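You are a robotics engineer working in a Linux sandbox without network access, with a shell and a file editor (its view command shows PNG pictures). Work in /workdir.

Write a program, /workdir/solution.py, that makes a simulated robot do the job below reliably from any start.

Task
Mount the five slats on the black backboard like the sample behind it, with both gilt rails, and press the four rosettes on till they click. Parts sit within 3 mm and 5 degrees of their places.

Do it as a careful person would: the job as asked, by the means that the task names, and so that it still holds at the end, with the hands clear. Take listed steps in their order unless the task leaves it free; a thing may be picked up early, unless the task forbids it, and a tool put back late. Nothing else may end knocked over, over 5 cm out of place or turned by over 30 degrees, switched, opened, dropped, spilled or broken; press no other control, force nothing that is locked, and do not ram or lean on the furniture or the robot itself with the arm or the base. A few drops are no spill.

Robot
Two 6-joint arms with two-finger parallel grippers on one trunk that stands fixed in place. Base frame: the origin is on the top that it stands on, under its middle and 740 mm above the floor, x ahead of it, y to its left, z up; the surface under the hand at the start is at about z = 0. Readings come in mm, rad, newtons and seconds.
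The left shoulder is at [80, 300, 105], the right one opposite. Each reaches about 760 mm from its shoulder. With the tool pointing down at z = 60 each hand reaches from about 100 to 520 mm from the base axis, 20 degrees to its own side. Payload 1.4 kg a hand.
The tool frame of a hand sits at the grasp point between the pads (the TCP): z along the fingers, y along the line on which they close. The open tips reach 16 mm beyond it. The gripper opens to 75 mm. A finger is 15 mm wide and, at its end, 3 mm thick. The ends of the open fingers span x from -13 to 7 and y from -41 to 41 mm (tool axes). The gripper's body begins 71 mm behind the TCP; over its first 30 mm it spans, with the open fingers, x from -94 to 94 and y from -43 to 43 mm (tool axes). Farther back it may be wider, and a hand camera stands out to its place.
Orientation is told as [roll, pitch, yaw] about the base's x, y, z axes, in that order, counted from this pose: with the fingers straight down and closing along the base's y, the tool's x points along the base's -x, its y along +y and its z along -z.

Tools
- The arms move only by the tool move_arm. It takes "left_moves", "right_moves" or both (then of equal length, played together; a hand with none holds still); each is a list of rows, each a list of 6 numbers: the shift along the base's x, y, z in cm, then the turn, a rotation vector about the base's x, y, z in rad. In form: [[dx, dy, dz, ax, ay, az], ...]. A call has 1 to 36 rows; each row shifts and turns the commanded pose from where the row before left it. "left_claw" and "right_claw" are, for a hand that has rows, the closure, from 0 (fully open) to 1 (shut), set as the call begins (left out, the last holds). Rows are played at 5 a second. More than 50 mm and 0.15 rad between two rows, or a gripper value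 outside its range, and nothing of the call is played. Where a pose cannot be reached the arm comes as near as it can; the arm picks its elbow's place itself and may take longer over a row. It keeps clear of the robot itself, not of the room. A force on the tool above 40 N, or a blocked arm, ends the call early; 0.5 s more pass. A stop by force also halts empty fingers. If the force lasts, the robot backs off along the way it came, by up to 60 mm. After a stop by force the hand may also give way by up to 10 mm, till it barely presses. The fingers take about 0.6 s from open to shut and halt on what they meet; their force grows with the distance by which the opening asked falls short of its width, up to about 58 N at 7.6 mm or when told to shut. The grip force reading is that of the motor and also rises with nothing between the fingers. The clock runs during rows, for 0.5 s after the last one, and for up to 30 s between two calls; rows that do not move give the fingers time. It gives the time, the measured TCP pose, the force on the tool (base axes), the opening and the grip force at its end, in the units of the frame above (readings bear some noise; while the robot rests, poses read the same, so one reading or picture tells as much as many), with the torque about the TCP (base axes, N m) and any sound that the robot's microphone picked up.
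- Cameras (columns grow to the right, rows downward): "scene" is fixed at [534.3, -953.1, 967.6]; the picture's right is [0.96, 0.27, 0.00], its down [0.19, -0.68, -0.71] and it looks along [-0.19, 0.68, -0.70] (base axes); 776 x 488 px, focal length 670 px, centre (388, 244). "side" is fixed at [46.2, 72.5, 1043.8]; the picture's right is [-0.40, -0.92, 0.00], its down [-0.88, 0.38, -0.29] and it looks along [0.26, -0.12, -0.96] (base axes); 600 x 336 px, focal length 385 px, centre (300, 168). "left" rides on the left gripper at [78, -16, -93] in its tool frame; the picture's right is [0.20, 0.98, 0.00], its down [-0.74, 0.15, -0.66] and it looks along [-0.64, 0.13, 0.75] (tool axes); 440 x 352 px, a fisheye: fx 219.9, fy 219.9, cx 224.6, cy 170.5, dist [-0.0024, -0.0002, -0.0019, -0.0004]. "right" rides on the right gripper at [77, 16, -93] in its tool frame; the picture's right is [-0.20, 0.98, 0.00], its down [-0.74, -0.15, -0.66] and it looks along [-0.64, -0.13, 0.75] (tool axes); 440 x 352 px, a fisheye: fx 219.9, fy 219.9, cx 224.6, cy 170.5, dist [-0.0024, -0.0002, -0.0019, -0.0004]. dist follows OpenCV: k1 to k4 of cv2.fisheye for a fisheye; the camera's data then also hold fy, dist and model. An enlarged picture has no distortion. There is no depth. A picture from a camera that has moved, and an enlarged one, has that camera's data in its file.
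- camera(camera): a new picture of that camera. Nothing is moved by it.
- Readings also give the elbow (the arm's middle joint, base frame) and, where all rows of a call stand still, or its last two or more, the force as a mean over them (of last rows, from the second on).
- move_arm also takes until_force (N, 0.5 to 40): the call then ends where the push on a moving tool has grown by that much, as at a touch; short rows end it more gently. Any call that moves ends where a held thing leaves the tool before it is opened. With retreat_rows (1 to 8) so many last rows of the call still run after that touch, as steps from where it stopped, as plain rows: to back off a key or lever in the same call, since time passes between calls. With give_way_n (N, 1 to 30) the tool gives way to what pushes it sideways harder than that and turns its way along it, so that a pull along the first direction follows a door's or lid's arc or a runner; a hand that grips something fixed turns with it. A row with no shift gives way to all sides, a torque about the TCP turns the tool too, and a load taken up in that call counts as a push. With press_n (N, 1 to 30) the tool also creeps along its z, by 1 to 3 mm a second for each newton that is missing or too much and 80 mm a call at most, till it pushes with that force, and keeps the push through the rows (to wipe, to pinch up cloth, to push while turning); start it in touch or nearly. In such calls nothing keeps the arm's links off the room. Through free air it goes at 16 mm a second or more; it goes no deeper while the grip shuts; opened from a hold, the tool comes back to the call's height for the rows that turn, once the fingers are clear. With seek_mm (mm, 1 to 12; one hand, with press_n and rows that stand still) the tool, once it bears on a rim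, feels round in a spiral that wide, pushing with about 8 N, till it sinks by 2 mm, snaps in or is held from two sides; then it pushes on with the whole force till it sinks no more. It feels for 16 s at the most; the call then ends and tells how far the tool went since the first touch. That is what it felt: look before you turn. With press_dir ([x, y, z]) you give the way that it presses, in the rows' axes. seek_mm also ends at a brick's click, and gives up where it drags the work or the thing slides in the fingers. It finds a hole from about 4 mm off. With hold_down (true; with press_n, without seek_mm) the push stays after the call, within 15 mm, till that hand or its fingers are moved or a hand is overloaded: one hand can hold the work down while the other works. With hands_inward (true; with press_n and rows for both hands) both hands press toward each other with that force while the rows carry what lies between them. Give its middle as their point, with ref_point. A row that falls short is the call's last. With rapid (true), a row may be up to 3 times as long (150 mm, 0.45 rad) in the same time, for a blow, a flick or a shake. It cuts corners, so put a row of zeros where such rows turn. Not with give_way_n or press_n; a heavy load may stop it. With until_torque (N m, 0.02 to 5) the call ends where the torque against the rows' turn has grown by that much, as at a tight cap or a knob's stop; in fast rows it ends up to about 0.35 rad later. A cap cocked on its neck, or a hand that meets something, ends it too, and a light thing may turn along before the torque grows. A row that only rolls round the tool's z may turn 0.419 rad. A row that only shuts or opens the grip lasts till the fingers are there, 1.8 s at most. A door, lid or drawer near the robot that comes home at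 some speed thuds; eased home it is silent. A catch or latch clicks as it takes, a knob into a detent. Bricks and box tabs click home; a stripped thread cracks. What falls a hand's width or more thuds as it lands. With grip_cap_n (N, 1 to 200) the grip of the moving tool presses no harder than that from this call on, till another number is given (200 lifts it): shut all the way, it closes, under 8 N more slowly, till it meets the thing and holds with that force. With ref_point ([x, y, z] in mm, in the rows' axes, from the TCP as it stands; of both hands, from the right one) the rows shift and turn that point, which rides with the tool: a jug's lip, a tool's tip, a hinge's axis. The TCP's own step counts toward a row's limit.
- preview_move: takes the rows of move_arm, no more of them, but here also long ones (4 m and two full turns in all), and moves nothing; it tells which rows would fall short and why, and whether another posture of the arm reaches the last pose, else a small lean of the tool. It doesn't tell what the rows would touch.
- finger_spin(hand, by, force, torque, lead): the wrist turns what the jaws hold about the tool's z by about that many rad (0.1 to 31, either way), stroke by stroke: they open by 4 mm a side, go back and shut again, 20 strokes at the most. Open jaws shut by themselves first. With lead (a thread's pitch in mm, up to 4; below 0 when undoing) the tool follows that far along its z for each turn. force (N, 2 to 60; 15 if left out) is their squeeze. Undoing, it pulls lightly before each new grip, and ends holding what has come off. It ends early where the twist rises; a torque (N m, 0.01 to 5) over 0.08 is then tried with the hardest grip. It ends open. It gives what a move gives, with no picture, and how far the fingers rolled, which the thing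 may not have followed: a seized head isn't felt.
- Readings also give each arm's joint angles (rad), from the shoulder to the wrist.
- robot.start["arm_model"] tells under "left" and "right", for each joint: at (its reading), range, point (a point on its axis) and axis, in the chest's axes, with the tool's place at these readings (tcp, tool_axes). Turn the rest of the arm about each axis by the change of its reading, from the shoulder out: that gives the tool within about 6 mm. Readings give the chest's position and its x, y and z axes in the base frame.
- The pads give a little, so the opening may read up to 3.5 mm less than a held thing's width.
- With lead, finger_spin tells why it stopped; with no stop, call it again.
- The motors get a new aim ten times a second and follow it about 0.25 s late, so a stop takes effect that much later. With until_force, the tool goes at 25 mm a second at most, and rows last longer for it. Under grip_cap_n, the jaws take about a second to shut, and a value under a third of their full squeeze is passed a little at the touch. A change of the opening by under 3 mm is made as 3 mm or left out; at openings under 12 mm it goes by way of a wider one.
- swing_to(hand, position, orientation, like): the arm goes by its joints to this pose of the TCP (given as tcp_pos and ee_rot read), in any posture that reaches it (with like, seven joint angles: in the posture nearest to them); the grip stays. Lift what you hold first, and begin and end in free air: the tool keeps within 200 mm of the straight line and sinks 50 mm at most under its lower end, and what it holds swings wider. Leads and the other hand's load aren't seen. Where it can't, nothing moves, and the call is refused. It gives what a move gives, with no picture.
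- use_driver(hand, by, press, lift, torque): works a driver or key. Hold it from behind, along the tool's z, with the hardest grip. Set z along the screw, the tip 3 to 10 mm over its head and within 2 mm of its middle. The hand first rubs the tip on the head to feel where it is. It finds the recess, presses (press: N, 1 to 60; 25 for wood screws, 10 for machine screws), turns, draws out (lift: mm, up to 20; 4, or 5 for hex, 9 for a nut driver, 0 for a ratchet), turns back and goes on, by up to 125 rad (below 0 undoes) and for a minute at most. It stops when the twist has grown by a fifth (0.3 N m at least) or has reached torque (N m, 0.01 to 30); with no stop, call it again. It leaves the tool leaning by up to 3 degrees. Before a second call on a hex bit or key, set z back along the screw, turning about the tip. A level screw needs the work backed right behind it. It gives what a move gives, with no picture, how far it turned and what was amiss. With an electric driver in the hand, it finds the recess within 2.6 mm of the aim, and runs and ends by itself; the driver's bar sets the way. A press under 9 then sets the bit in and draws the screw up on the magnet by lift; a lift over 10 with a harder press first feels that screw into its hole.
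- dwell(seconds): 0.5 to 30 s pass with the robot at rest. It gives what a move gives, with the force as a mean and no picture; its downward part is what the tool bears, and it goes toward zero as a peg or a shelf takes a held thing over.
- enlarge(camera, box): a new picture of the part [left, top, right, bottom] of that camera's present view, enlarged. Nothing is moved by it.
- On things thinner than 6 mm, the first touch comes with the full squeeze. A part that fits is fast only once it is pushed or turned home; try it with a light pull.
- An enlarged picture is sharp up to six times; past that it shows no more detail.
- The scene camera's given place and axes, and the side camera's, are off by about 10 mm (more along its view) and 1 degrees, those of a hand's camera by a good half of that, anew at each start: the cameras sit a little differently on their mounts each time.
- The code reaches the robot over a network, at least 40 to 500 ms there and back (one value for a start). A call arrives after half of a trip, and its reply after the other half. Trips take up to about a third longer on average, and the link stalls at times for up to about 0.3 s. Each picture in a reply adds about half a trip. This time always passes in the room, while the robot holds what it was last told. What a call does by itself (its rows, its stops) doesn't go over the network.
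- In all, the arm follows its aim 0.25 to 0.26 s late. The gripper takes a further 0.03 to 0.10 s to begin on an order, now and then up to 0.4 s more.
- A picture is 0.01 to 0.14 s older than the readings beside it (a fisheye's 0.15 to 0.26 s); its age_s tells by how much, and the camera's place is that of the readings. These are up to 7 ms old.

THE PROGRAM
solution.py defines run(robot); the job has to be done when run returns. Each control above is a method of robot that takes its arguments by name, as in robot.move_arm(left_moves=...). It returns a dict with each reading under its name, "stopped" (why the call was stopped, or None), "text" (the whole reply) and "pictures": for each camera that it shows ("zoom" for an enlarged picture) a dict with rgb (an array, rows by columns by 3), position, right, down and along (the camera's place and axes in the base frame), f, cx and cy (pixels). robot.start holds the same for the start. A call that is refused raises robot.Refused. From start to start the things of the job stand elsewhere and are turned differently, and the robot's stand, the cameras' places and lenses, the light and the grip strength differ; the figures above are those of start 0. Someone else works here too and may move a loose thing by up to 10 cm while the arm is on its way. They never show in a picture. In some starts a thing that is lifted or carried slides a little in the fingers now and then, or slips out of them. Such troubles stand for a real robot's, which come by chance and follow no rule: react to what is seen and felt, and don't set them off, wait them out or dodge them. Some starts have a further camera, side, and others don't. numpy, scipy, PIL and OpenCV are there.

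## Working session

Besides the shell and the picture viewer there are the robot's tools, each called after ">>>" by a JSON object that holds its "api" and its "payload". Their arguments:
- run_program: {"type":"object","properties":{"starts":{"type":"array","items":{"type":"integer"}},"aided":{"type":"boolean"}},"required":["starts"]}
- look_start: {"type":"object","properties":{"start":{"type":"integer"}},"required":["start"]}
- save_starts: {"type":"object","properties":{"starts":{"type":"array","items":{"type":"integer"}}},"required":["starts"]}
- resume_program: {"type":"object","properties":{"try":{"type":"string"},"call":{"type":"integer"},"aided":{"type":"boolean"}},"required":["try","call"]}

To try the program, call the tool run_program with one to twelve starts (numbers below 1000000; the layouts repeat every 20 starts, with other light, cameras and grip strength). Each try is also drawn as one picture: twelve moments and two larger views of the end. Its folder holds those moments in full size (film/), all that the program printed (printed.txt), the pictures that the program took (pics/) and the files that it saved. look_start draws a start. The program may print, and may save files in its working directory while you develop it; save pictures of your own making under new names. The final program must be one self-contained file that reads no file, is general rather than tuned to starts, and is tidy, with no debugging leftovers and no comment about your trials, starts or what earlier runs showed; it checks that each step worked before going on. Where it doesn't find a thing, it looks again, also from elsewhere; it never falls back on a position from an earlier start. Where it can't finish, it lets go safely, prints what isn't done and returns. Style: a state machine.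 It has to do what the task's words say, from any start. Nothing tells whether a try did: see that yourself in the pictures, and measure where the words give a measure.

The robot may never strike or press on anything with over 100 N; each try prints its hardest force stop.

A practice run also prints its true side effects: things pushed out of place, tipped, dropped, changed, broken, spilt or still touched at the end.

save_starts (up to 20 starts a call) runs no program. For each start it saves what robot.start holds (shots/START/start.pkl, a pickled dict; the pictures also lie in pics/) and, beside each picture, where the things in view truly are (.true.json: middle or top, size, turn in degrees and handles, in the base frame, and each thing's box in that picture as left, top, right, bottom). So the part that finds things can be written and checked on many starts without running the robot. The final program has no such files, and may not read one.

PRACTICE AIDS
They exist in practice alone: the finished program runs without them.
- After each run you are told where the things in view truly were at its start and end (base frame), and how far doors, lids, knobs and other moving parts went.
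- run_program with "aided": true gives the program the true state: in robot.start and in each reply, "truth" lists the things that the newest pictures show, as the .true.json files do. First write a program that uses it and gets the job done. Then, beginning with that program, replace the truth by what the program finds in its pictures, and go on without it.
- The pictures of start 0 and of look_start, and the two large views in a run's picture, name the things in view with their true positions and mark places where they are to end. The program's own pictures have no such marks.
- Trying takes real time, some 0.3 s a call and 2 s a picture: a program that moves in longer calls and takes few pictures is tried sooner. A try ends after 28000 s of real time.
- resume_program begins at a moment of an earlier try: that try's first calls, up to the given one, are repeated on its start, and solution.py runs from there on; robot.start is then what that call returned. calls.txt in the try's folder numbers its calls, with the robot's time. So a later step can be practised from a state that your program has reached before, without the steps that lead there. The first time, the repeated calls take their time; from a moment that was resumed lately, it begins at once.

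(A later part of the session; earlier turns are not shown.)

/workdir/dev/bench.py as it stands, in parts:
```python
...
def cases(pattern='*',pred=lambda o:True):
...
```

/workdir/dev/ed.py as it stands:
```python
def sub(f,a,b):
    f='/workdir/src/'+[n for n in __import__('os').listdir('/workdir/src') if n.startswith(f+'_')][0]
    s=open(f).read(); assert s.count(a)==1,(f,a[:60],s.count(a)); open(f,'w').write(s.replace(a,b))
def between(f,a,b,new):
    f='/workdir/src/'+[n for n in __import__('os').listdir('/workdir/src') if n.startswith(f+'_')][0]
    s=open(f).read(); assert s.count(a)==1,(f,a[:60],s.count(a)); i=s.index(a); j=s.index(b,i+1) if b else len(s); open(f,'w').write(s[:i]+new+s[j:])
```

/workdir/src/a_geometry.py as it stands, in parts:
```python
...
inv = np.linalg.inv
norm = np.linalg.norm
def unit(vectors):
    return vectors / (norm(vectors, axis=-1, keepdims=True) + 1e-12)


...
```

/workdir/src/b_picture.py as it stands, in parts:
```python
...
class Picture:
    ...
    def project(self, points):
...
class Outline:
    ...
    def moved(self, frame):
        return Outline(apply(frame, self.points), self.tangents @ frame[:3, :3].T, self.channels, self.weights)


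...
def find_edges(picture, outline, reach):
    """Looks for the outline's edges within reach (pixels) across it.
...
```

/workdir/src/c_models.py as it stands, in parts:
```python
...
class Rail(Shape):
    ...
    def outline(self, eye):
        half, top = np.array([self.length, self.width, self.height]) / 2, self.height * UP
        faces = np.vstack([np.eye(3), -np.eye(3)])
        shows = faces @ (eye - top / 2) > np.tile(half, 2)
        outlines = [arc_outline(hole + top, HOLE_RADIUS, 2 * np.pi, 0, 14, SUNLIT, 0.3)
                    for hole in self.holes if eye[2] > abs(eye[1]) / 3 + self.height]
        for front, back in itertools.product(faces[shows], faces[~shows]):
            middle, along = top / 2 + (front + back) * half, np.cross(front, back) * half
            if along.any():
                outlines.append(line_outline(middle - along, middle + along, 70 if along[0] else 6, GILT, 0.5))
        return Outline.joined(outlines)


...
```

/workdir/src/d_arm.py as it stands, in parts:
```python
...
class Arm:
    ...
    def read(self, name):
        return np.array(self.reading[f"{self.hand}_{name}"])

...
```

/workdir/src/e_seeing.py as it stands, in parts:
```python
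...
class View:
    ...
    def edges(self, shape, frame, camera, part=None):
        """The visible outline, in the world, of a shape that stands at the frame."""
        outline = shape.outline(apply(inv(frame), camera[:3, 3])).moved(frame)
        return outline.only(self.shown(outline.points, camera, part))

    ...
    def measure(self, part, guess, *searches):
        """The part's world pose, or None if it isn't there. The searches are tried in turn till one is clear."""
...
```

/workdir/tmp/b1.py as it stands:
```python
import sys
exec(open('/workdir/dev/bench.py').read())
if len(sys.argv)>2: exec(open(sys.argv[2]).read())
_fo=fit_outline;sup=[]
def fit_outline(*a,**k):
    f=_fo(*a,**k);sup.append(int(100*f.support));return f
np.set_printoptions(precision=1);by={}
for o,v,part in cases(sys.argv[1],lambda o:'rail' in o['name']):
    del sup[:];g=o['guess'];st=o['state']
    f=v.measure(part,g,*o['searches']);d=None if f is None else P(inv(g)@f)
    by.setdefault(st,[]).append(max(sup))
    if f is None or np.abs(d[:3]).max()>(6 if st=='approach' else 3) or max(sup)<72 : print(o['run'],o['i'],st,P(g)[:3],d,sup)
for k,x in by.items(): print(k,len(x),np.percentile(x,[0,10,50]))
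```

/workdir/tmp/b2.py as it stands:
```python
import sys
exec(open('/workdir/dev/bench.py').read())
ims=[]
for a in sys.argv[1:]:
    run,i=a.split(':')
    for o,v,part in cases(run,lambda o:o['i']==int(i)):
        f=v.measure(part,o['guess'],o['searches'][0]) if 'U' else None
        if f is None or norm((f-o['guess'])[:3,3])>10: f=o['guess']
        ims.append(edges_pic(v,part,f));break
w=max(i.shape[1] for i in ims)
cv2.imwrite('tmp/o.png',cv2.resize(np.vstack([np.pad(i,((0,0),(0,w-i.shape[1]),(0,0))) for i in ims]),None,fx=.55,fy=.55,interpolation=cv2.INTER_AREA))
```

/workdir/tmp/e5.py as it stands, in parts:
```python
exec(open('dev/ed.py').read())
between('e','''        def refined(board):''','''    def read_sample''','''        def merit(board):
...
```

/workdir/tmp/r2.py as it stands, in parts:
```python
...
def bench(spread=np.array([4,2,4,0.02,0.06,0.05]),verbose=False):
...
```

```bash
cd /workdir; export OMP_NUM_THREADS=1 OPENBLAS_NUM_THREADS=1; cat dev/off.py dev/harvest.py; time python tmp/b1.py '026*' 2>&1 | tail -120
```

```text
# offline helpers: rebuild views from a run's log
import pickle,glob,types,sys,time
for f in sorted(glob.glob('/workdir/src/[a-g]_*.py')): exec(open(f).read())
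np.set_printoptions(precision=2,suppress=True,linewidth=220)
def rundir(run): return sorted(glob.glob('/workdir/runs/'+run.replace('_','_start')+'*'))[0]
class Replay:
    def __init__(s,run):
        s.dir=rundir(run);s.L=pickle.load(open(s.dir+'/log.pkl','rb'));s.start=pickle.load(open(s.dir+'/start.pkl','rb'));s.i=0
    def camera(s,camera): return s.L[s.i][2]
    def enlarge(s,camera,box): s.i+=1;return s.L[s.i][2]
    def job(s,i=10**9):
        job=Job(s);fs=[f for f in sorted(glob.glob(s.dir+'/job_*.pkl'),key=lambda f:int(f.split('_')[-2])) if int(f.split('_')[-2])<=i]
        if fs:
            d=pickle.load(open(fs[-1],'rb'))
            for a,v in zip(job.arms,d['arms']): vars(a).update(v)
            job.scene.sample=d['sample']
            job.scene.parts=[Part(Slat(n.split()[0]) if 'slat' in n else Rail() if 'rail' in n else Rosette(),*rest) for n,*rest in d['parts']]
        return job
    def view(s,job,i):
        h=s.L[i][1]['camera'];a=job.arms[h=='right'];s.i=i
        a.reading=[r for n,k,r in s.L[:i] if h+'_tcp_pos' in r][-1]
        return View(a,job.scene)
def P(M): return None if M is None else np.r_[M[:3,3],np.degrees(Rotation.from_matrix(M[:3,:3]).as_euler('xyz'))]
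def draw(p,pts,sc=2,gain=1.2):
    im=cv2.resize(np.clip(p.rgb*gain,0,255).astype('u1'),None,fx=sc,fy=sc,interpolation=cv2.INTER_CUBIC)
    for u in p.project(pts):
        if np.abs(u).max()<3000: cv2.circle(im,tuple(np.round(((u+.5)*sc-.5)*8).astype(int)),7,(0,255,255),-1,cv2.LINE_AA,3)
    return im
# replay a run with its own solution.py and dump the context of every View.measure call
import sys,pickle,glob,os,types
run=sys.argv[1];d=sorted(glob.glob('/workdir/runs/'+run.replace('_','_start')+'*'))[0]
L=pickle.load(open(d+'/log.pkl','rb'));os.makedirs('/tmp/h_'+run,exist_ok=True);os.chdir('/tmp/h_'+run)
G={'__name__':'sol'};m=types.ModuleType('sol');sys.modules['sol']=m;G=m.__dict__
exec(open(d+'/solution.py').read(),G)
class R:
    class Refused(Exception): pass
    start=L[0][2];i=0
    def __getattr__(s,n):
        def f(**k):
            s.i+=1;assert L[s.i][0]==n,(s.i,n,L[s.i][0]);return L[s.i][2]
        return f
r=R();out=[];G['cv2'].imwrite=lambda *a:None
P0=G['Picture'].__init__
def init(s,data,gains=1.0): P0(s,data,gains);s.data,s.gains=data,G['np'].array(gains)
G['Picture'].__init__=init
M=G['View'].measure
def measure(s,part,guess,*searches):
    f=sys._getframe(1);names=[]
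    while f: names.append(f.f_code.co_name);f=f.f_back
    state=[n for n in names if n in('approach','grasp','align','lower','release','inspect')][0]
    res=M(s,part,guess,*searches);ps=s.scene.parts
    out.append(dict(run=run,i=r.i,state=state,part=ps.index(part),parts=[(p.shape.name,p.seats,p.pose,p.seat) for p in ps],sample=s.scene.sample,pics=[(p.data,p.gains) for p in s.pictures],tool=s.tool,eye=s.arm.eye,opening=s.arm.opening,held=s.arm.held and ps.index(s.arm.held),grip=None if s.arm.grip is None else s.arm.grip.copy(),guess=guess,searches=searches,found=res))
    return res
G['View'].measure=measure
G['run'](r);print(run,r.i,len(L),len(out))
pickle.dump(out,open(f'/workdir/tmp/bench/{run}.pkl','wb'))
026_820 181 approach [155.8 174.2   0. ] [12.5 18.1 22.7 96.5 -2.1 -3.8] [55, 55, 71, 74, 80, 92]
026_820 186 approach [143.  170.4   8.5] [10.6  9.6 24.  97.5  2.2 -0.6] [73, 73, 76, 80, 95, 95]
026_820 190 grasp [142.6 169.3   8.9] [ 7.6 -0.1 -0.1 -0.   0.   0.1] [58, 60, 59, 63]
026_820 194 grasp [142.4 184.5   8.1] [ 8.9  0.  -0.5 -0.   0.1 -0.1] [60, 65, 58, 65]
026_820 200 align [-49.1  -1.   73.2] [17.9 -1.5  1.6  0.7 -0.7  0.9] [38, 41, 59, 75]
026_820 204 align [-47.4   0.4  57.6] [10.  -0.6  0.   0.  -0.   0.3] [60, 61, 59, 61]
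026_820 208 align [-46.2  -0.5  57.6] [ 1.7 -0.1 -0.  -0.   0.   0. ] [60, 58, 61, 62]
026_820 212 align [-47.5   0.4  57.6] [ 8.   0.1 -0.  -0.   0.  -0. ] [59, 61, 62, 60]
026_820 216 align [-46.1   0.5  57.9] None [59, 58]
026_820 220 lower [-44.9  -0.1  43.1] None [35, 55]
026_820 226 align [-46.9   0.6  75.1] None [36, 56]
026_820 231 align [142.  186.2  35.8] [15.3  1.2 -1.7 -1.4 -5.4 -0.3] [46, 48, 59, 72]
026_820 235 align [142.2 184.3  18. ] [-0.6 -0.1 -0.  -0.   0.   0.1] [68, 68]
026_820 241 release [142.2 184.4   7.6] [ 0.1 -3.2  0.8  0.   0.   0.9] [75, 75, 79]
026_820 246 approach [145.5 184.5   8.2] [18.6  0.1 -0.4 -0.   0.  -0.3] [71, 84]
026_820 251 approach [144.7 203.3   7. ] [-0.7  1.8  9.7 -4.3  3.  -0.7] [77, 95]
026_820 273 lower [-46.7  -0.8  32.9] [ 0.5 -1.  -4.  -2.3 -2.2  0.5] [75, 84]
026_820 301 approach [ 149.9 -220.2    0. ] [ 2.9  8.9 10.4  0.6 -4.   2.1] [71, 93]
026_820 320 align [46.  -0.8 57.1] [ 0.  -0.3 -0.  -0.  -0.  -0.1] [64, 69]
026_839 264 approach [  26.5 -473.4    0. ] [45.7 -0.7 37.4 13.9  1.7  0.3] [20, 50, 36, 66, 20, 67]
026_839 277 approach [ 100.5 -183.3    0. ] [-0.8  5.5 19.2 96.3 -5.2  0.9] [58, 75, 99]
026_839 281 grasp [ 104.2 -183.6   -0.8] [-0.6 -0.3  4.7  0.1  0.3 -0.1] [65, 65]
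026_839 288 align [46.6 -3.5 71.1] None [39, 58]
026_839 292 align [ 100.6 -186.4   34.7] [ 2.2 -4.1 -0.  -0.1 -2.6 -0. ] [51, 69]
026_839 296 align [ 102.8 -185.7   13.4] [0.9 0.1 0.  0.  0.  0. ] [66, 66]
026_839 302 release [ 103.6 -184.7    3.8] [ 7.1 -2.9  2.8 -3.8 -1.1 -0.6] [64, 62, 65, 62, 68, 73]
026_839 325 align [47.3  0.  69.7] None [36, 50]
026_839 329 align [ 101.1 -190.3   32.4] [ 1.1 -3.4  0.3  0.3 -2.1  0.2] [55, 70]
026_839 333 align [ 103.5 -190.5   14. ] [-0. -0. -0. -0. -0. -0.] [71, 70]
026_839 339 release [ 103.3 -189.7    2.7] [ 1.4 -2.4 -3.9  3.3 -1.8 -0.6] [68, 71, 79]
026_839 344 approach [ 105.9 -190.4    1.8] [ 3.4  7.7 18.6 98.3 -1.2  0.1] [69, 69, 68, 68, 99, 98]
026_839 348 grasp [ 108.4 -186.5    0.9] [-0.4 -0.4  2.   0.1  0.1  0.1] [69, 69]
026_839 352 grasp [ 108.2 -187.4    2.9] [-0.1  0.5  0.1  0.  -0.  -0.1] [71, 71]
026_839 356 grasp [ 107.5 -187.6    3. ] [ 1.4  0.5 -0.1  0.  -0.1  0.2] [70, 70]
026_839 363 align [48.2  1.9 69.9] None [32, 48]
026_839 367 align [ 105.1 -188.3   32.6] None [40, 59]
026_839 411 grasp [ 192.  -140.4    3.3] [ 0.   0.1  4.3  0.1  0.1 -0.7] [65, 66]
026_839 415 grasp [ 192.  -140.3    7.6] [-0.   0.6  1.8  0.  -0.  -0. ] [70, 71]
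026_839 422 align [-121.    -8.3   33. ] [ 0.1 -3.5 -1.2 -0.6 -2.  -0.5] [76, 100]
026_839 432 release [-120.    0.    0.] None [34, 35, 35, 50, 58, 78]
026_839 441 approach [-122.   -88.8    0. ] [-14.9   8.4  10.2  92.2   2.2  -0.1] [39, 65, 51, 72, 94, 98]
026_839 452 approach [-122.3 -121.9    0. ] [-2.6  6.8  9.1 90.9  0.7  0.3] [41, 56, 95]
026_839 457 approach [-122.2 -155.4   -0.6] [12.2  7.7  5.  92.   0.9 -0.1] [31, 31, 50, 64, 84, 85]
026_839 468 approach [-121.2  -83.4    0. ] [-8.1  8.9 10.7 92.1  2.2  0. ] [42, 45, 49, 45, 89, 89]
026_839 515 approach [  26.5 -473.2    0. ] None [23, 26, 27, 38, 33, 34]
026_839 553 approach [-121.2  -83.5    0. ] [-25.8   7.1   2.5  93.3  -0.    0.5] [42, 46, 62, 69, 97, 99]
026_839 558 approach [-123.7 -121.5   -3.2] [ 9.1  4.6  4.1 93.3  1.2 -0.1] [52, 51, 62, 70, 99, 88]
026_856 199 approach [ 162.1 -177.4    0. ] [-14.2  12.9  24.5  97.8  -0.4   1.6] [67, 73, 65, 71, 97, 97]
026_856 204 approach [ 155.2 -190.8    2.7] [-18.7   0.3   0.2  -0.   -0.   -0. ] [73, 95]
026_856 220 align [-44.6   0.8  71.6] [ 0.6 -0.3 10.9  0.6 -4.7  0.2] [66, 79]
026_856 224 align [-48.8  -1.4  59.7] [ 0.4  0.4  9.3  1.7 -4.6  0.2] [69, 80]
026_856 228 align [-47.9  -1.4  58.2] [ 0.5  1.2 10.   0.9 -4.6  0.5] [71, 81]
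026_856 232 lower [-47.6  -0.4  34.3] [ 0.4  0.9  9.1  1.5 -4.7  0.5] [67, 78]
026_856 237 release [-47.5   0.   32. ] [ 0.9  1.3 12.2 -0.9 -3.2  0.4] [65, 64, 78]
026_856 242 approach [-46.2  33.   32.4] [-1.4  8.1 20.7 96.   4.7 -0.8] [53, 56, 71]
026_856 264 approach [188.1 196.8   0. ] [-18.7   5.7  10.5  89.9   0.9   0.6] [59, 65, 61, 79, 69, 89]
026_856 273 grasp [187.4 178.5   0.2] [-0.2  0.1  0.3 -0.  -0.  -0.1] [60, 61]
026_856 285 grasp [186.2 177.9   0.5] [-0.3 -0.6  0.8 -0.  -0.1  0. ] [68, 62]
026_856 325 approach [-46.4  60.9  32.9] [-8.7  7.4 18.4 95.   3.2 -0.8] [55, 61, 72]
026_856 329 approach [-46.8  87.6  34.5] [-6.3  7.9 17.4 94.5  0.9 -0.3] [68, 70, 71, 72, 87]
026_856 333 grasp [-46.8  74.1  32.8] [-7.3 -0.2 -0.8 -0.  -0.1 -0.4] [68, 69, 68, 69]
026_856 341 grasp [-46.2  52.5  31.4] [-12.   -0.9  -0.8  -0.   -0.1  -0. ] [64, 65, 66, 66]
026_856 347 align [-46.1  -0.5  71.6] None [48, 47]
026_856 351 align [-45.7  35.9  61.2] None [48, 50]
026_856 355 align [-45.   39.1  41.6] None [37, 53]
026_856 361 release [-45.6  38.8  30.8] [-0.1 -3.9  0.5  0.  -0.  -1.1] [66, 63, 69]
026_856 366 approach [-41.7  38.7  31.3] [-14.4   2.4   3.6   5.1  -4.6   1.3] [53, 53, 57, 62, 69, 70]
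026_856 370 grasp [-44.2  28.9  34.7] [-2.1  1.1  0.7  0.   0.   0.1] [57, 57, 66, 60]
026_856 374 grasp [-45.2  22.6  34.5] [-2.9  1.   0.5  0.   0.  -0.1] [60, 57, 58, 57]
026_856 378 grasp [-46.3  18.6  35.2] [-1.7 -0.5  0.2  0.  -0.  -0.2] [64, 61, 63, 61]
026_856 384 align [-49.1   0.6  70.5] [-19.   -1.2   1.6   0.2   0.2  -0.1] [41, 44, 53, 80]
026_856 388 align [-46.4  -0.5  59.1] [-4.4 -0.  -1.4 -0.3  0.7  0. ] [60, 72]
026_856 393 align [-45.1  16.   67.5] [-0.9  0.3 -0.  -0.  -0.   0.1] [62, 64]
026_856 414 grasp [-44.6  21.9  30.6] [-0.2 -1.1 -3.6 -0.1  0.3 -0. ] [76, 76]
026_856 455 approach [  38.7 -473.2    0. ] None [9, 55, 40, 53, 13, 28]
026_856 493 approach [144.2 188.4   0. ] [-12.1   5.4  17.9  93.9   5.5  -0.1] [52, 54, 75, 76, 74, 97]
026_856 512 approach [147.5 176.   -2.8] [-0.9  8.8 24.3 98.1  2.7 -0.9] [70, 76, 97]
026_856 523 grasp [148.6 171.8   2.5] [ 0.4  3.1  2.7  0.1 -0.2  0. ] [80]
026_856 538 align [46.1 -1.5 71.3] None [39, 49]
026_856 542 align [143.7 176.   32.6] [ 2.2 -3.9  0.3  0.  -0.1 -0.1] [71, 70]
026_856 546 align [143.3 171.   16.2] [-1.4 -0.2  0.2  0.  -0.1  0.1] [69, 70]
026_856 557 approach [146.6 170.6   3.8] [ 2.2  9.5 17.2 94.2 -0.1 -0. ] [74, 74, 74, 74, 95, 95]
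026_856 564 approach [145.2 173.3  -0.5] [ 2.5  7.7 23.8 92.2 -0.7  0.1] [78, 80, 98, 98]
026_856 568 grasp [146.1 173.    4.1] [ 0.6  2.4  4.3  0.1 -0.3 -0.4] [77, 77]
026_856 582 align [46.1  0.5 75.5] [-4.1 -5.9 -0.9 -5.3  4.6  0.1] [50, 44, 63, 63]
026_856 586 align [144.3 184.4  39.9] [-0.  -3.6  1.4 -0.2 -0.   0.2] [58, 66]
026_856 590 align [143.3 175.7  19.7] [ 0. -0.  0.  0. -0.  0.] [71, 60, 68, 65]
026_856 596 release [144.1 175.   10.3] [-0.6 -2.6 -4.  -0.1  0.3  0.5] [77, 72, 78, 78, 78, 78]
026_856 605 grasp [146.3 175.5   2.5] [ 1.6  1.2  7.3  0.1 -0.4  0.3] [79, 79]
026_856 619 align [48.6 -0.2 74.5] [-3.6 -3.2  0.8  2.9 -0.4  0.3] [51, 62]
026_856 623 align [46.4  0.4 57.6] [-2.1  1.4  1.5  6.6  2.8 -0.9] [42, 64]
026_856 627 align [45.3  0.3 56.8] None [54, 59]
026_856 631 lower [49.1 -1.7 51.7] None [32, 59]
approach 46 [38.  71.5 93.5]
grasp 43 [60. 65. 77.]
align 49 [48.  52.4 70. ]
lower 7 [55.  57.4 77. ]
release 13 [69. 73. 79.]
inspect 2 [83.  83.4 85. ]
real	0m21.861s
user	0m21.402s
sys	0m0.346s
```

```bash
cd /workdir; export OMP_NUM_THREADS=1 OPENBLAS_NUM_THREADS=1; python tmp/b2.py 026_856:224 026_856:237 026_856:204; W=170 dev/tr.sh 026_856 195 245 'measure|misses|^.{0,14}[A-Z]{4}'; diff tmp/src_v025/c_models.py src/c_models.py | grep -A22 'def outline' | head -70
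```

```text
199 measure gilt rail [155.2 -190.7 2.6 0.1 0.1 82.4] d [-14.3 4.7 2.6 0.1 0.1 1.4] sup [66, 67, 68, 71]
199 CHOOSE gilt rail
199 APPROACH gilt rail
204 measure gilt rail [152.4 -209.2 2.7 0.1 0.1 82.4] d [-18.6 0.3 -0.0 0. -0.0 -0.0] sup [75, 92]
204 CHOOSE gilt rail
204 APPROACH gilt rail
209 measure gilt rail [150.8 -211.4 2.1 0.1 0.0 82.5] d [-2.3 1.3 -0.5 0. -0.0 0.0] sup [97]
209 GRASP gilt rail
213 measure gilt rail [151.4 -211.7 2.0 0.1 -0.0 82.4] d [-0.2 -0.6 -0.1 -0. -0.0 -0.0] sup [97]
214 CARRY gilt rail
217 ALIGN gilt rail
220 measure gilt rail [-43.7 1.0 71.5 -0.6 -0.1 89.7] d [0.1 -0.8 -0.0 -0. -0.0 -0.0] sup [80]
220 misses [2.4 1.5 13.1 5.1 1.5 12.4]
224 measure gilt rail [-48.3 -1.4 59.7 0.0 -0.2 90.] d [0.0 -0.5 -0.0 -0. -0.0 -0.2] sup [79, 80]
224 misses [-0.8 -0.8 1.0 1.0 -0.8 0.7]
228 measure gilt rail [-47.6 -1.4 58.1 -0.3 -0.1 90.3] d [-0.0 -0.1 -0.0 -0. -0.0 -0.0] sup [83]
228 misses [0.5 0.1 -0.0 0.0 0.1 0.]
228 LOWER gilt rail
232 measure gilt rail [-46.5 -0.4 34.2 -0.2 -0.4 89.5] d [-0.0 -1.0 -0.0 -0.0 -0.0 -0.4] sup [77, 81]
232 misses [-0.0 0.4 0.7 3.9 0.4 1.3]
232 RELEASE gilt rail
237 measure gilt rail [-46.2 33.0 32.4 0.0 0.0 89.7] d [33.0 -1.2 0.4 0.0 0.0 -0.2] sup [68, 74, 67, 74]
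237 CHOOSE gilt rail
237 APPROACH gilt rail
242 measure gilt rail [-46.4 60.8 32.9 0.0 0.0 89.6] d [27.8 0.3 0.5 0.0 0.0 -0.0] sup [46, 69, 55, 75]
242 CHOOSE gilt rail
242 APPROACH gilt rail
```

View /workdir/tmp/o.png

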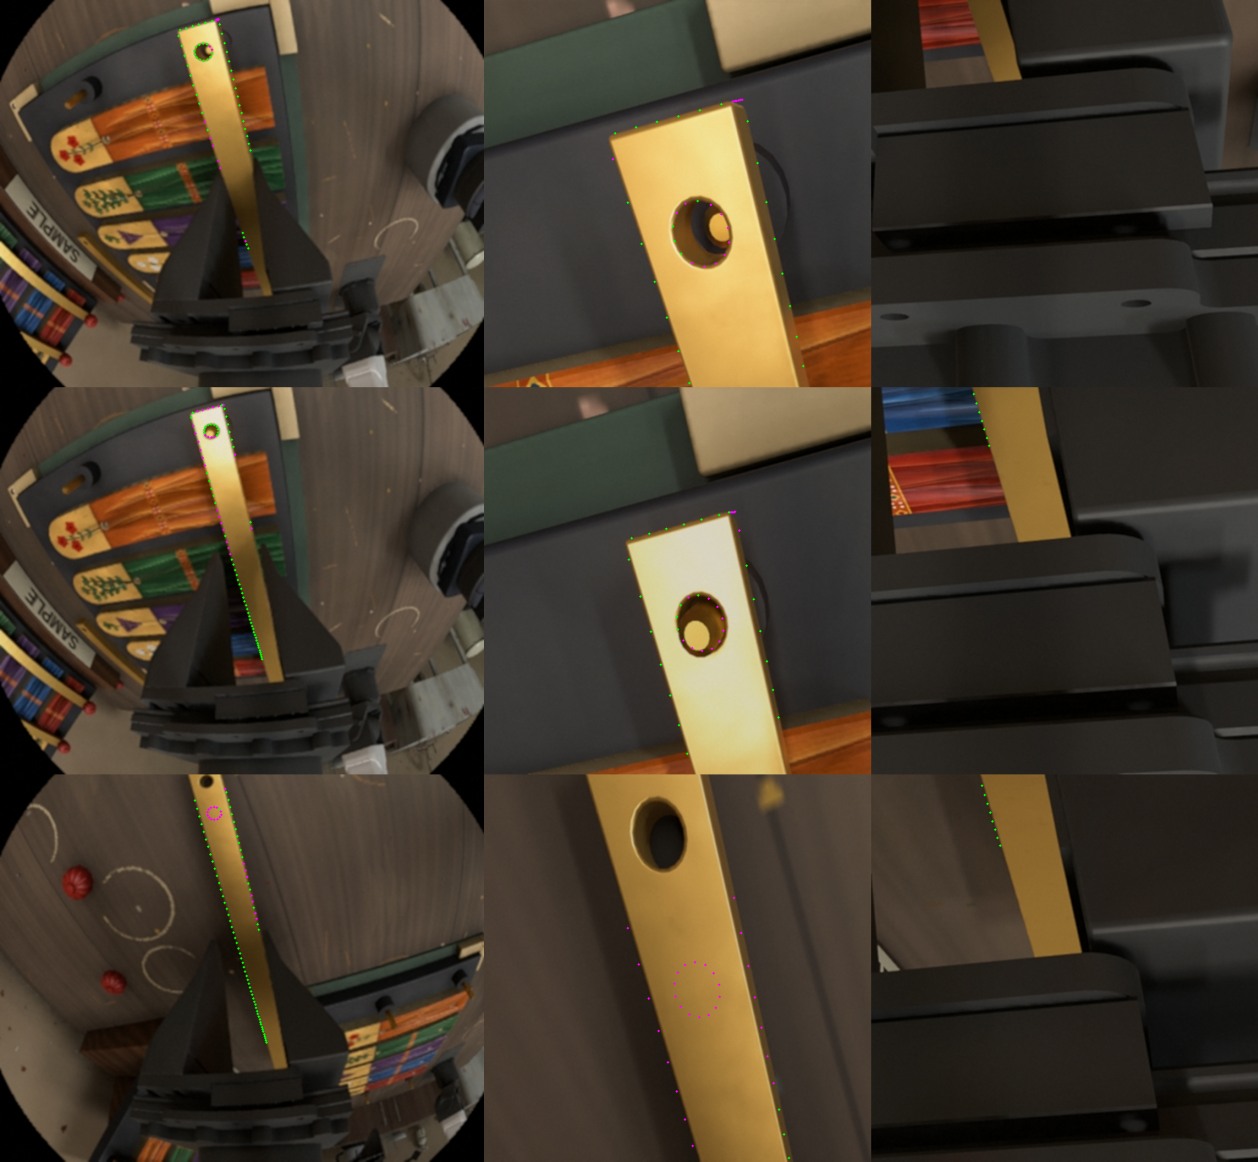

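```bash
cd /workdir; sed -n '/^class Rail/,/^class Rosette/p' tmp/src_v025/c_models.py; diff tmp/src_v025/b_picture.py src/b_picture.py; cat > tmp/b3.py <<'E'
import sys
exec(open('/workdir/dev/bench.py').read())
run,i=sys.argv[1].split(':')
for o,v,part in cases(run,lambda o:o['i']==int(i)):
    f1=v.measure(part,o['guess'],o['searches'][0]); f2=v.measure(part,o['guess'],*o['searches'])
    ims=[]
    for f in (f1,f2):
        oo=v.edges(part.shape,f,v.camera,part).moved(inv(v.camera));p=v.pictures[0];sc=6
        im=cv2.resize(np.clip(p.rgb*1.3,0,255).astype('u1'),None,fx=sc,fy=sc,interpolation=cv2.INTER_CUBIC)
        n,e,found,inv_=find_edges(p,oo,2.0);px=p.project(oo.points);hit=found&(norm(e-px,axis=1)<1)
        for u,h,s,ee,fo in zip(px,hit,inv_,e,found):
            if np.abs(u).max()<3000 and s:
                cv2.circle(im,tuple(np.round((u+.5)*sc-.5).astype(int)),3,(0,255,0) if h else (255,0,255),-1)
                if fo: cv2.circle(im,tuple(np.round((ee+.5)*sc-.5).astype(int)),2,(0,255,255),-1)
        ims.append(im[:280*sc,150*sc:270*sc])
    cv2.imwrite('tmp/o.png',cv2.resize(np.hstack(ims)[...,::-1],None,fx=.75,fy=.75,interpolation=cv2.INTER_AREA));break
E
python tmp/b3.py 026_856:224
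```

```text
class Rail:
    """Frame: underneath, midway between the holes, x along the rail."""

    name = "gilt rail"
    length = 320.0
    width = 16.0
    height = THICKNESS
    paint_height = 7.0
    least_support = 0.6
    # Only one end shows while it is held, which tells little of its height and slant.
    doubt_in_fingers = (4, 2, 0.3, 0.002, 0.002, 0.05)
    holes = grid([-148, 148], [0], [0])
    pressed = False
    plunge = 21.0
    details = [ring(14, THICKNESS) + hole for hole in holes]
    turns = (0.0, np.pi)
    stops = [flat_pose(x, y, 0, np.pi / 2) for x, y in ((190, 120), (190, -120), (-120, 0))]
    yaws = np.radians(np.arange(0, 180, 3))
    patches = [Patch("gold", -length / 2, length / 2, width)]
    solid = Solid(grid([-length / 2, length / 2], [-width / 2, width / 2], [0, height]))
    # The camera sees the nearer hole only from a grasp close to it.
    grasps = [Grasp.at([-end * x, 0, 8.0], 90 - 90 * end, lean, cost=abs(x - 80) / 10, mounts=60 < x < 100)
              for x, end, lean in grid([80, 68, 95, 40, 0, 120, 140], [1, -1], [0, 10, 20, 30])]

    def outline(self, eye):
        top = self.height * UP
        corners = np.array([[-1, -1, 0], [1, -1, 0], [1, 1, 0], [-1, 1, 0]]) * [self.length / 2, self.width / 2, 0]
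        outlines = [arc_outline(hole + top, HOLE_RADIUS, 2 * np.pi, 0, 14, WARM, 0.3) for hole in self.holes]
        for start, end in zip(corners, np.roll(corners, -1, axis=0)):
            count = 70 if norm(end - start) > self.width else 6
            level = 0.0 if np.cross(end - start, UP) @ (eye - start) > 0 else top
            outlines.append(line_outline(start + level, end + level, count, GILT, 0.5))
        return Outline.joined(outlines)


class Rosette:
7a8,9
> # From this much green on, a colour may be that of a light mirrored in the part.
> GLARE = 200.0
124c126
<     """A measure that is the same for lit and for shaded gold, and zero for other colours."""
---
>     """A measure that is the same for shaded, lit and glaring gold, and zero for other colours."""
126c128,129
<     return np.clip(np.min([green - 1.3 * blue, 2 * green - 1.1 * red, 2 * red - 1.8 * green], axis=0), 0, 25)
---
>     gold = np.min([green - 1.3 * blue, 2 * green - 1.1 * red, 2 * red - 1.8 * green], axis=0)
>     return np.clip(np.maximum(gold, green - GLARE), 0, 25)
```

View /workdir/tmp/o.png

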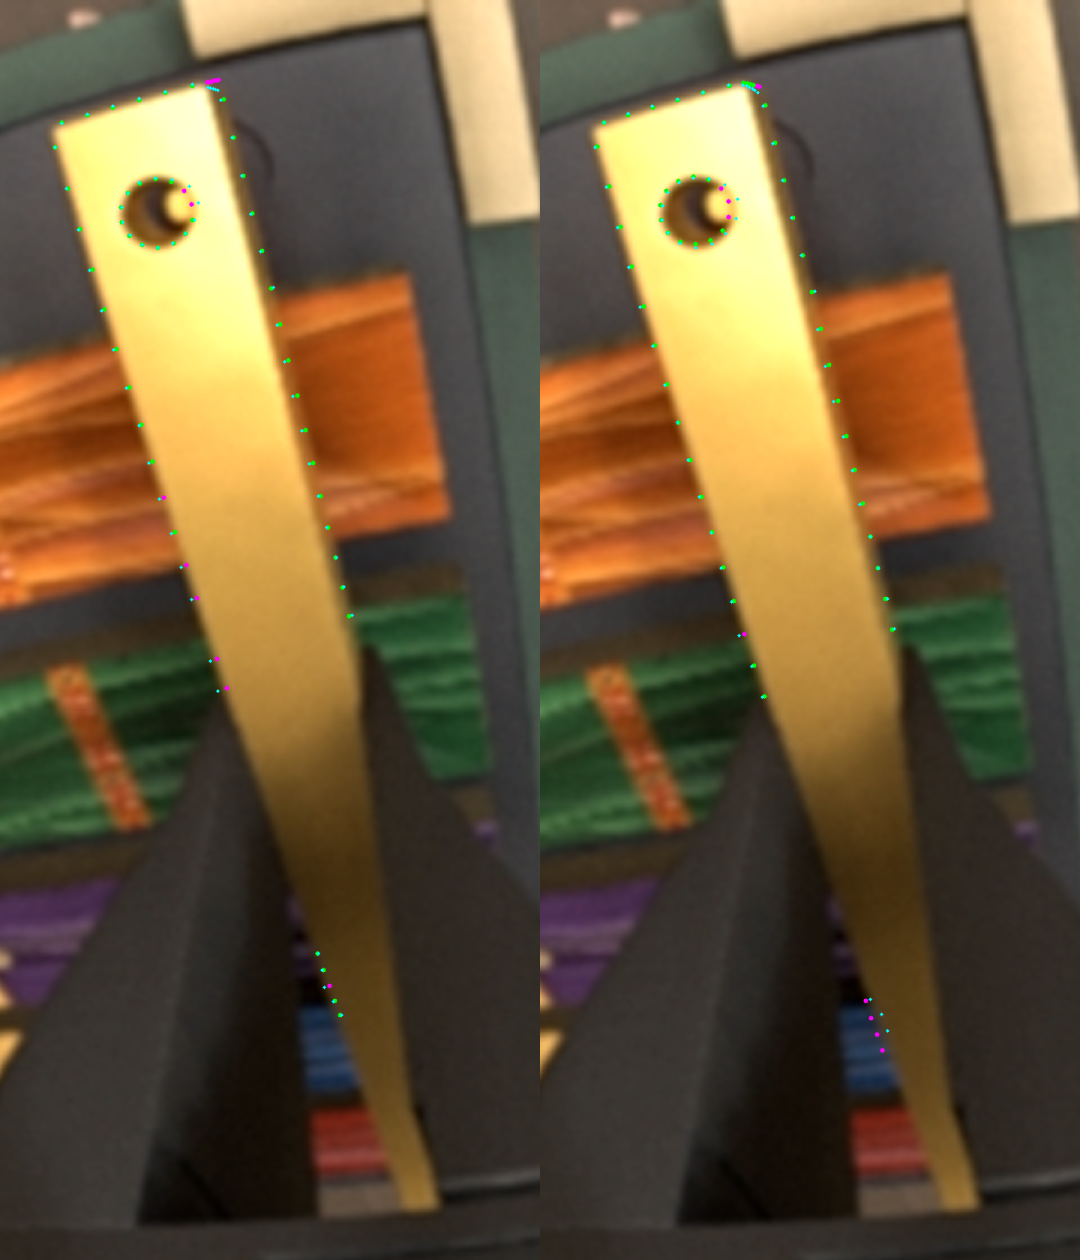

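```bash
cd /workdir; export OMP_NUM_THREADS=1 OPENBLAS_NUM_THREADS=1; python - <<'E'
exec(open('dev/ed.py').read())
sub('c','''            if along.any():
''','''            if along[0] or norm(np.cross(unit(along), unit(eye - middle))) > 0.8:
''')
E
(python tmp/b1.py '02[45]*' 2>&1 | tail -40) > tmp/b1a.txt & python tmp/b1.py '026_8[25]*' 2>&1 | cut -c1-150 | tail -80; wait; cat tmp/b1a.txt
```

```text
026_820 181 approach [155.8 174.2   0. ] [12.5 18.1 22.7 96.5 -2.1 -3.8] [57, 55, 71, 74, 80, 90]
026_820 186 approach [143.  170.4   8.5] [10.6  9.6 24.1 97.5  2.2 -0.6] [73, 75, 76, 79, 95, 95]
026_820 190 grasp [142.6 169.3   8.9] [ 7.6 -0.1 -0.1 -0.   0.   0.1] [58, 61, 58, 61]
026_820 194 grasp [142.4 184.5   8.1] [ 8.9  0.  -0.5 -0.   0.1 -0.1] [64, 65, 64, 65]
026_820 200 align [-49.1  -1.   73.2] [17.9 -1.5  1.6  0.7 -0.7  0.9] [38, 41, 58, 75]
026_820 204 align [-47.4   0.4  57.6] [-0.4 -0.6  0.   0.  -0.   0.3] [62, 61, 60, 61]
026_820 208 align [-46.2  -0.5  57.6] [ 1.4 -0.1 -0.  -0.   0.   0.1] [60, 58, 61, 62]
026_820 212 align [-47.5   0.4  57.6] [ 8.   0.1 -0.  -0.   0.  -0. ] [58, 61, 61, 60]
026_820 216 align [-46.1   0.5  57.9] [ 1.8  0.3  1.2  0.4  0.6 -0.1] [59, 60]
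026_820 220 lower [-44.9  -0.1  43.1] None [36, 58]
026_820 226 align [-46.9   0.6  75.1] None [38, 55]
026_820 231 align [142.  186.2  35.8] [15.2  1.2 -1.4 -1.4 -5.3 -0.3] [42, 48, 61, 73]
026_820 235 align [142.2 184.3  18. ] [-0.6 -0.1 -0.  -0.   0.   0.1] [68, 68]
026_820 241 release [142.2 184.4   7.6] [ 0.1 -3.2  0.8  0.   0.   0.9] [75, 75, 80]
026_820 246 approach [145.5 184.5   8.2] [18.6  0.1 -0.4 -0.   0.1 -0.3] [71, 83]
026_820 251 approach [144.7 203.3   7. ] [-0.7  1.8  9.7 -4.3  3.  -0.7] [77, 95]
026_820 273 lower [-46.7  -0.8  32.9] [ 0.5 -1.  -4.  -2.3 -2.2  0.5] [75, 84]
026_820 301 approach [ 149.9 -220.2    0. ] [ 2.6  9.3 12.6 -0.  -4.6  2.2] [70, 98]
026_856 199 approach [ 162.1 -177.4    0. ] [-14.2  13.   24.6  97.8  -0.4   1.6] [67, 70, 67, 73, 97, 97]
026_856 204 approach [ 155.2 -190.8    2.7] [-18.7   0.3   0.2  -0.   -0.   -0. ] [75, 95]
026_856 224 align [-48.8  -1.4  59.7] [ 0.2 -0.2  4.3 -2.2 -1.1 -0.2] [71, 82]
026_856 242 approach [-46.2  33.   32.4] [-0.4  7.9 20.1 95.7  5.  -0.9] [50, 59, 71]
026_856 264 approach [188.1 196.8   0. ] [-19.8   5.5   9.1  90.7   1.    0.6] [61, 64, 60, 63, 75, 95]
026_856 269 approach [187.6 177.1   0.1] [ 1.2  4.9  7.5 89.5 -0.1 -0. ] [68, 73, 96, 96]
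026_856 273 grasp [187.4 178.5   0.2] [-0.2  0.1  0.3 -0.  -0.  -0.1] [62, 63]
026_856 281 approach [187.3 178.2   0.6] [-1.4  5.8  6.9 89.2 -0.2  0.1] [63, 63, 93]
026_856 285 grasp [186.2 177.9   0.5] [ 0.2 -0.6  0.7 -0.  -0.   0. ] [67, 66]
026_856 325 approach [-46.4  60.9  32.9] [ 0.7  7.2 17.7 94.9  3.5 -0.8] [59, 62, 74]
026_856 329 approach [-46.8  87.6  34.5] [ 0.1  7.9 17.5 94.4  0.8 -0.3] [70, 69, 72, 72, 91]
026_856 333 grasp [-46.8  74.1  32.8] [-8.  -0.2 -0.8 -0.  -0.1 -0.3] [68, 69, 68, 69]
026_856 337 grasp [-46.7  66.3  32.1] [-0.  -0.7 -0.9 -0.  -0.1 -0.1] [69, 69, 70, 69]
026_856 341 grasp [-46.2  52.5  31.4] [-12.   -0.9  -0.9  -0.   -0.1  -0. ] [64, 65, 66, 65]
026_856 347 align [-46.1  -0.5  71.6] None [50, 47]
026_856 351 align [-45.7  35.9  61.2] None [49, 50]
026_856 355 align [-45.   39.1  41.6] None [37, 46]
026_856 361 release [-45.6  38.8  30.8] [-0.1 -3.9  0.6  0.  -0.  -1.1] [66, 66, 69]
026_856 366 approach [-41.7  38.7  31.3] [ 0.6  8.3 18.3 95.3  2.9 -0.3] [53, 54, 57, 62, 72, 72]
026_856 370 grasp [-44.2  28.9  34.7] [-0.1  1.1  0.5  0.   0.   0.1] [60, 59, 62, 64]
026_856 374 grasp [-45.2  22.6  34.5] None [56, 57, 55, 57]
026_856 378 grasp [-46.3  18.6  35.2] [-7.  -0.5  0.   0.  -0.  -0.2] [60, 62, 60, 60]
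026_856 384 align [-49.1   0.6  70.5] [-19.   -1.2   1.5   0.2   0.2  -0.1] [43, 45, 55, 80]
026_856 388 align [-46.4  -0.5  59.1] [-4.5 -0.1 -1.9 -0.5  0.9 -0. ] [60, 77]
026_856 393 align [-45.1  16.   67.5] [-0.9  0.3 -0.  -0.  -0.   0.1] [62, 64]
026_856 455 approach [  38.7 -473.2    0. ] None [9, 56, 41, 55, 14, 40]
026_856 493 approach [144.2 188.4   0. ] [-15.5  -3.   -0.9  -3.1   6.1  -0.2] [54, 56, 77, 81]
026_856 512 approach [147.5 176.   -2.8] [-1.5  7.9 19.7 95.6 -0.7 -0.3] [72, 71, 95]
026_856 523 grasp [148.6 171.8   2.5] [-0.4  3.1  2.6  0.  -0.2  0. ] [80]
026_856 538 align [46.1 -1.5 71.3] None [39, 53]
026_856 542 align [143.7 176.   32.6] [ 2.2 -3.9  0.3  0.  -0.1 -0.1] [71, 70]
026_856 546 align [143.3 171.   16.2] [-0.  -0.2  0.2  0.  -0.1  0.1] [70, 71]
026_856 557 approach [146.6 170.6   3.8] [ 2.2  9.4 17.  94.2 -0.3  0. ] [76, 77, 77, 66, 99, 99]
026_856 568 grasp [146.1 173.    4.1] [ 0.6  2.4  4.4  0.1 -0.3 -0.5] [79, 79]
026_856 582 align [46.1  0.5 75.5] [-0.5 -4.3  0.1  0.  -0.   0.4] [61, 48, 63, 59]
026_856 586 align [144.3 184.4  39.9] [-0.4 -4.2  0.2  0.  -0.1  0.3] [63, 71]
026_856 596 release [144.1 175.   10.3] [-0.6 -2.6 -4.  -0.1  0.3  0.5] [80, 76]
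026_856 605 grasp [146.3 175.5   2.5] [ 1.6  1.2  7.3  0.1 -0.4  0.3] [80]
026_856 619 align [48.6 -0.2 74.5] [-2.2 -4.3  0.  -2.7 -1.5  0.8] [57, 60]
026_856 623 align [46.4  0.4 57.6] None [46, 59]
026_856 627 align [45.3  0.3 56.8] None [59, 52]
026_856 631 lower [49.1 -1.7 51.7] None [40, 56]
approach 30 [56.  73.8 92. ]
grasp 30 [57.  62.9 79. ]
align 37 [46.  54.2 73. ]
lower 6 [56. 57. 77.]
release 9 [69.  73.8 80. ]
inspect 2 [83.  83.3 84.5]
024_402 237 align [47.8 -0.2 58.5] [-0.   0.3  0.   0.  -0.  -0.1] [66, 66]
024_402 245 align [47.4  0.3 58.1] [-0.   0.1  0.   0.  -0.  -0. ] [62, 60]
024_402 254 release [47.5  0.  32. ] [-0.6 -1.3 -0.  -0.   0.   0. ] [68, 68, 71]
024_530 210 approach [-47.6  35.9  32.5] [-35.9   0.   -0.2  -0.    0.   -0.1] [40, 88]
024_530 258 inspect [47.5  0.  32. ] [ 0.8 -0.3  1.  -0.   0.  -0.3] [71]
025_625 268 inspect [-47.5   0.   32. ] None [0]
025_709 254 release [47.5  0.  32. ] [ 0.6 -1.   0.1  0.  -0.2 -0.2] [68, 68, 67]
025_772 206 align [-46.2   0.4  58.2] [ 0.4 -0.2 -4.3 -1.9 -2.9 -0. ] [62, 80]
025_772 234 approach [ 191.1 -133.7    0. ] [-23.9   0.6  -0.5  -0.    0.    0.8] [71, 89]
025_772 274 inspect [-47.5   0.   32. ] [ 5.1 -0.2 -0.3 -0.   0.1  0. ] [82, 85]
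approach 28 [83.  88.  93.5]
grasp 32 [86. 88. 96.]
align 86 [62. 79. 82.]
lower 26 [72. 73. 81.]
release 26 [68. 75. 82.]
inspect 27 [ 0.  75.2 85. ]
```

```bash
cd /workdir; for d in runs/02[4-6]_*; do awk '/ GRASP /{p=$4" "$5; g=1} g&&/claw.: 1.0/{for(i=1;i<=NF;i++) if($i=="w"){print p, $(i+1)}; g=0}' $d/trace.txt; done | awk '{k=($2=="slat")?"slat":($1=="gilt"?"rail":"ros"); print k, $NF}' | sort -k1,1 -k2,2n | uniq -c | awk '{printf "%s %s x%s; ", $2,$3,$1}'; echo; grep -n "holds_part" -A4 tmp/src_v025/d_arm.py; grep -n "opening - \|opening-" tmp/src_v025/g_job.py; cat tmp/plan.py
```

```text
rail 11.0 x1; rail 11.1 x3; rail 11.2 x5; rail 14.8 x2; rail 14.9 x5; rail 15.0 x22; rail 15.1 x10; rail 15.3 x1; ros 22.1 x1; ros 22.2 x2; ros 22.3 x14; ros 22.4 x11; ros 22.5 x7; ros 22.6 x5; ros 22.7 x4; ros 22.8 x31; ros 22.9 x2; ros 23.0 x2; ros 23.1 x2; slat 38.8 x6; slat 38.9 x23; slat 39.0 x23; slat 39.1 x41; slat 39.2 x4; slat 39.3 x3; 
279:        return -5.0 < self.arm.opening - self.part.shape.width < 3.0
exec(open('dev/off.py').read())
import json
def layout(s):
    T={}
    for f in glob.glob(f'shots/{s}/pics/*.true.json'):
        for t in json.load(open(f))['things']: T[(t['name'],tuple(t['centre']))]=t
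    return list(T.values())
def make(s,stand=243):
    st=pickle.load(open(f'shots/{s}/start.pkl','rb'));job=Job(types.SimpleNamespace(start=st));T=layout(s)
    g=lambda n:[t['centre'] for t in T if n in t['name']]
    y=(g('blue slat')[0][1]+g('purple slat')[0][1])/2
    b=([t for t in T if 'backboard' in t['name']]+[dict(centre=[279 if min(c[0] for c in g('rail'))<460 else 329,min([-62,-12,37,88],key=lambda v:abs(v-y-4))],yaw=-90)])[0]
    W=flat_pose(*b['centre'][:2],0,np.radians(b['yaw']+90))@pose([-33.5,0,0])
    for a in job.arms: a.base=inv(W)
    job.scene.sample=pose([stand,0,0])
    rng=np.random.default_rng(s);order=list(rng.permutation(list(Slat.lengths)))
    def fr(t,dx=0): return inv(W)@flat_pose(*t['centre'][:2],0,np.radians(t['yaw']+90))@pose([dx,0,0])
    slats=[]
    for c,seat in zip(order,Backboard.slat_seats()):
        t=[t for t in T if c+' slat' in t['name']][0];slats.append(Part(Slat(c),[seat],fr(t,72.5-Slat.lengths[c]/2)))
    job.scene.parts=sorted(slats,key=lambda p:-abs(p.seats[0][1,3]))+[Part(Rail(),Backboard.rail_seats(),fr(t)@flat_pose(0,0,0,np.pi/2)) for t in T if 'rail' in t['name']]+[Part(Rosette(),Backboard.rosette_seats(),pose(fr(t)[:3,3])) for t in T if 'rosette' in t['name']]
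    return job,b,[t['name'] for t in T]
if __name__=='__main__':
  for s in map(int,sys.argv[1:]):
    job,b,names=make(s);out=[];t0=time.time()
    for p in job.scene.parts:
        for k in range(4):
            t=Planner(job.arms,job.scene,p).next_transfer()
            if t is None: out.append(f'{p.shape.name[:4]} NONE at {P(p.pose)[:2].round()}');p.pose=None;break
            a=np.degrees(tool_angles(p.pose@t.grasp.pose))
            out.append(f'{p.shape.name[:4]}{"" if t.seat is not None else "~"} {t.arm.hand[0]}{t.cost:.0f}'+(f'[{p.pose[0,3]:.0f},{p.pose[1,3]:.0f} y{a[0]:.0f} l{a[1]:.0f} r{a[2]:.0f}]' if t.cost>8 else ''))
            p.pose=t.target
            if t.seat is not None: p.seat=t.seat;break
    print(s,b['centre'][:2],b['yaw'],'; '.join(out),f'{time.time()-t0:.0f}s',flush=True)
```

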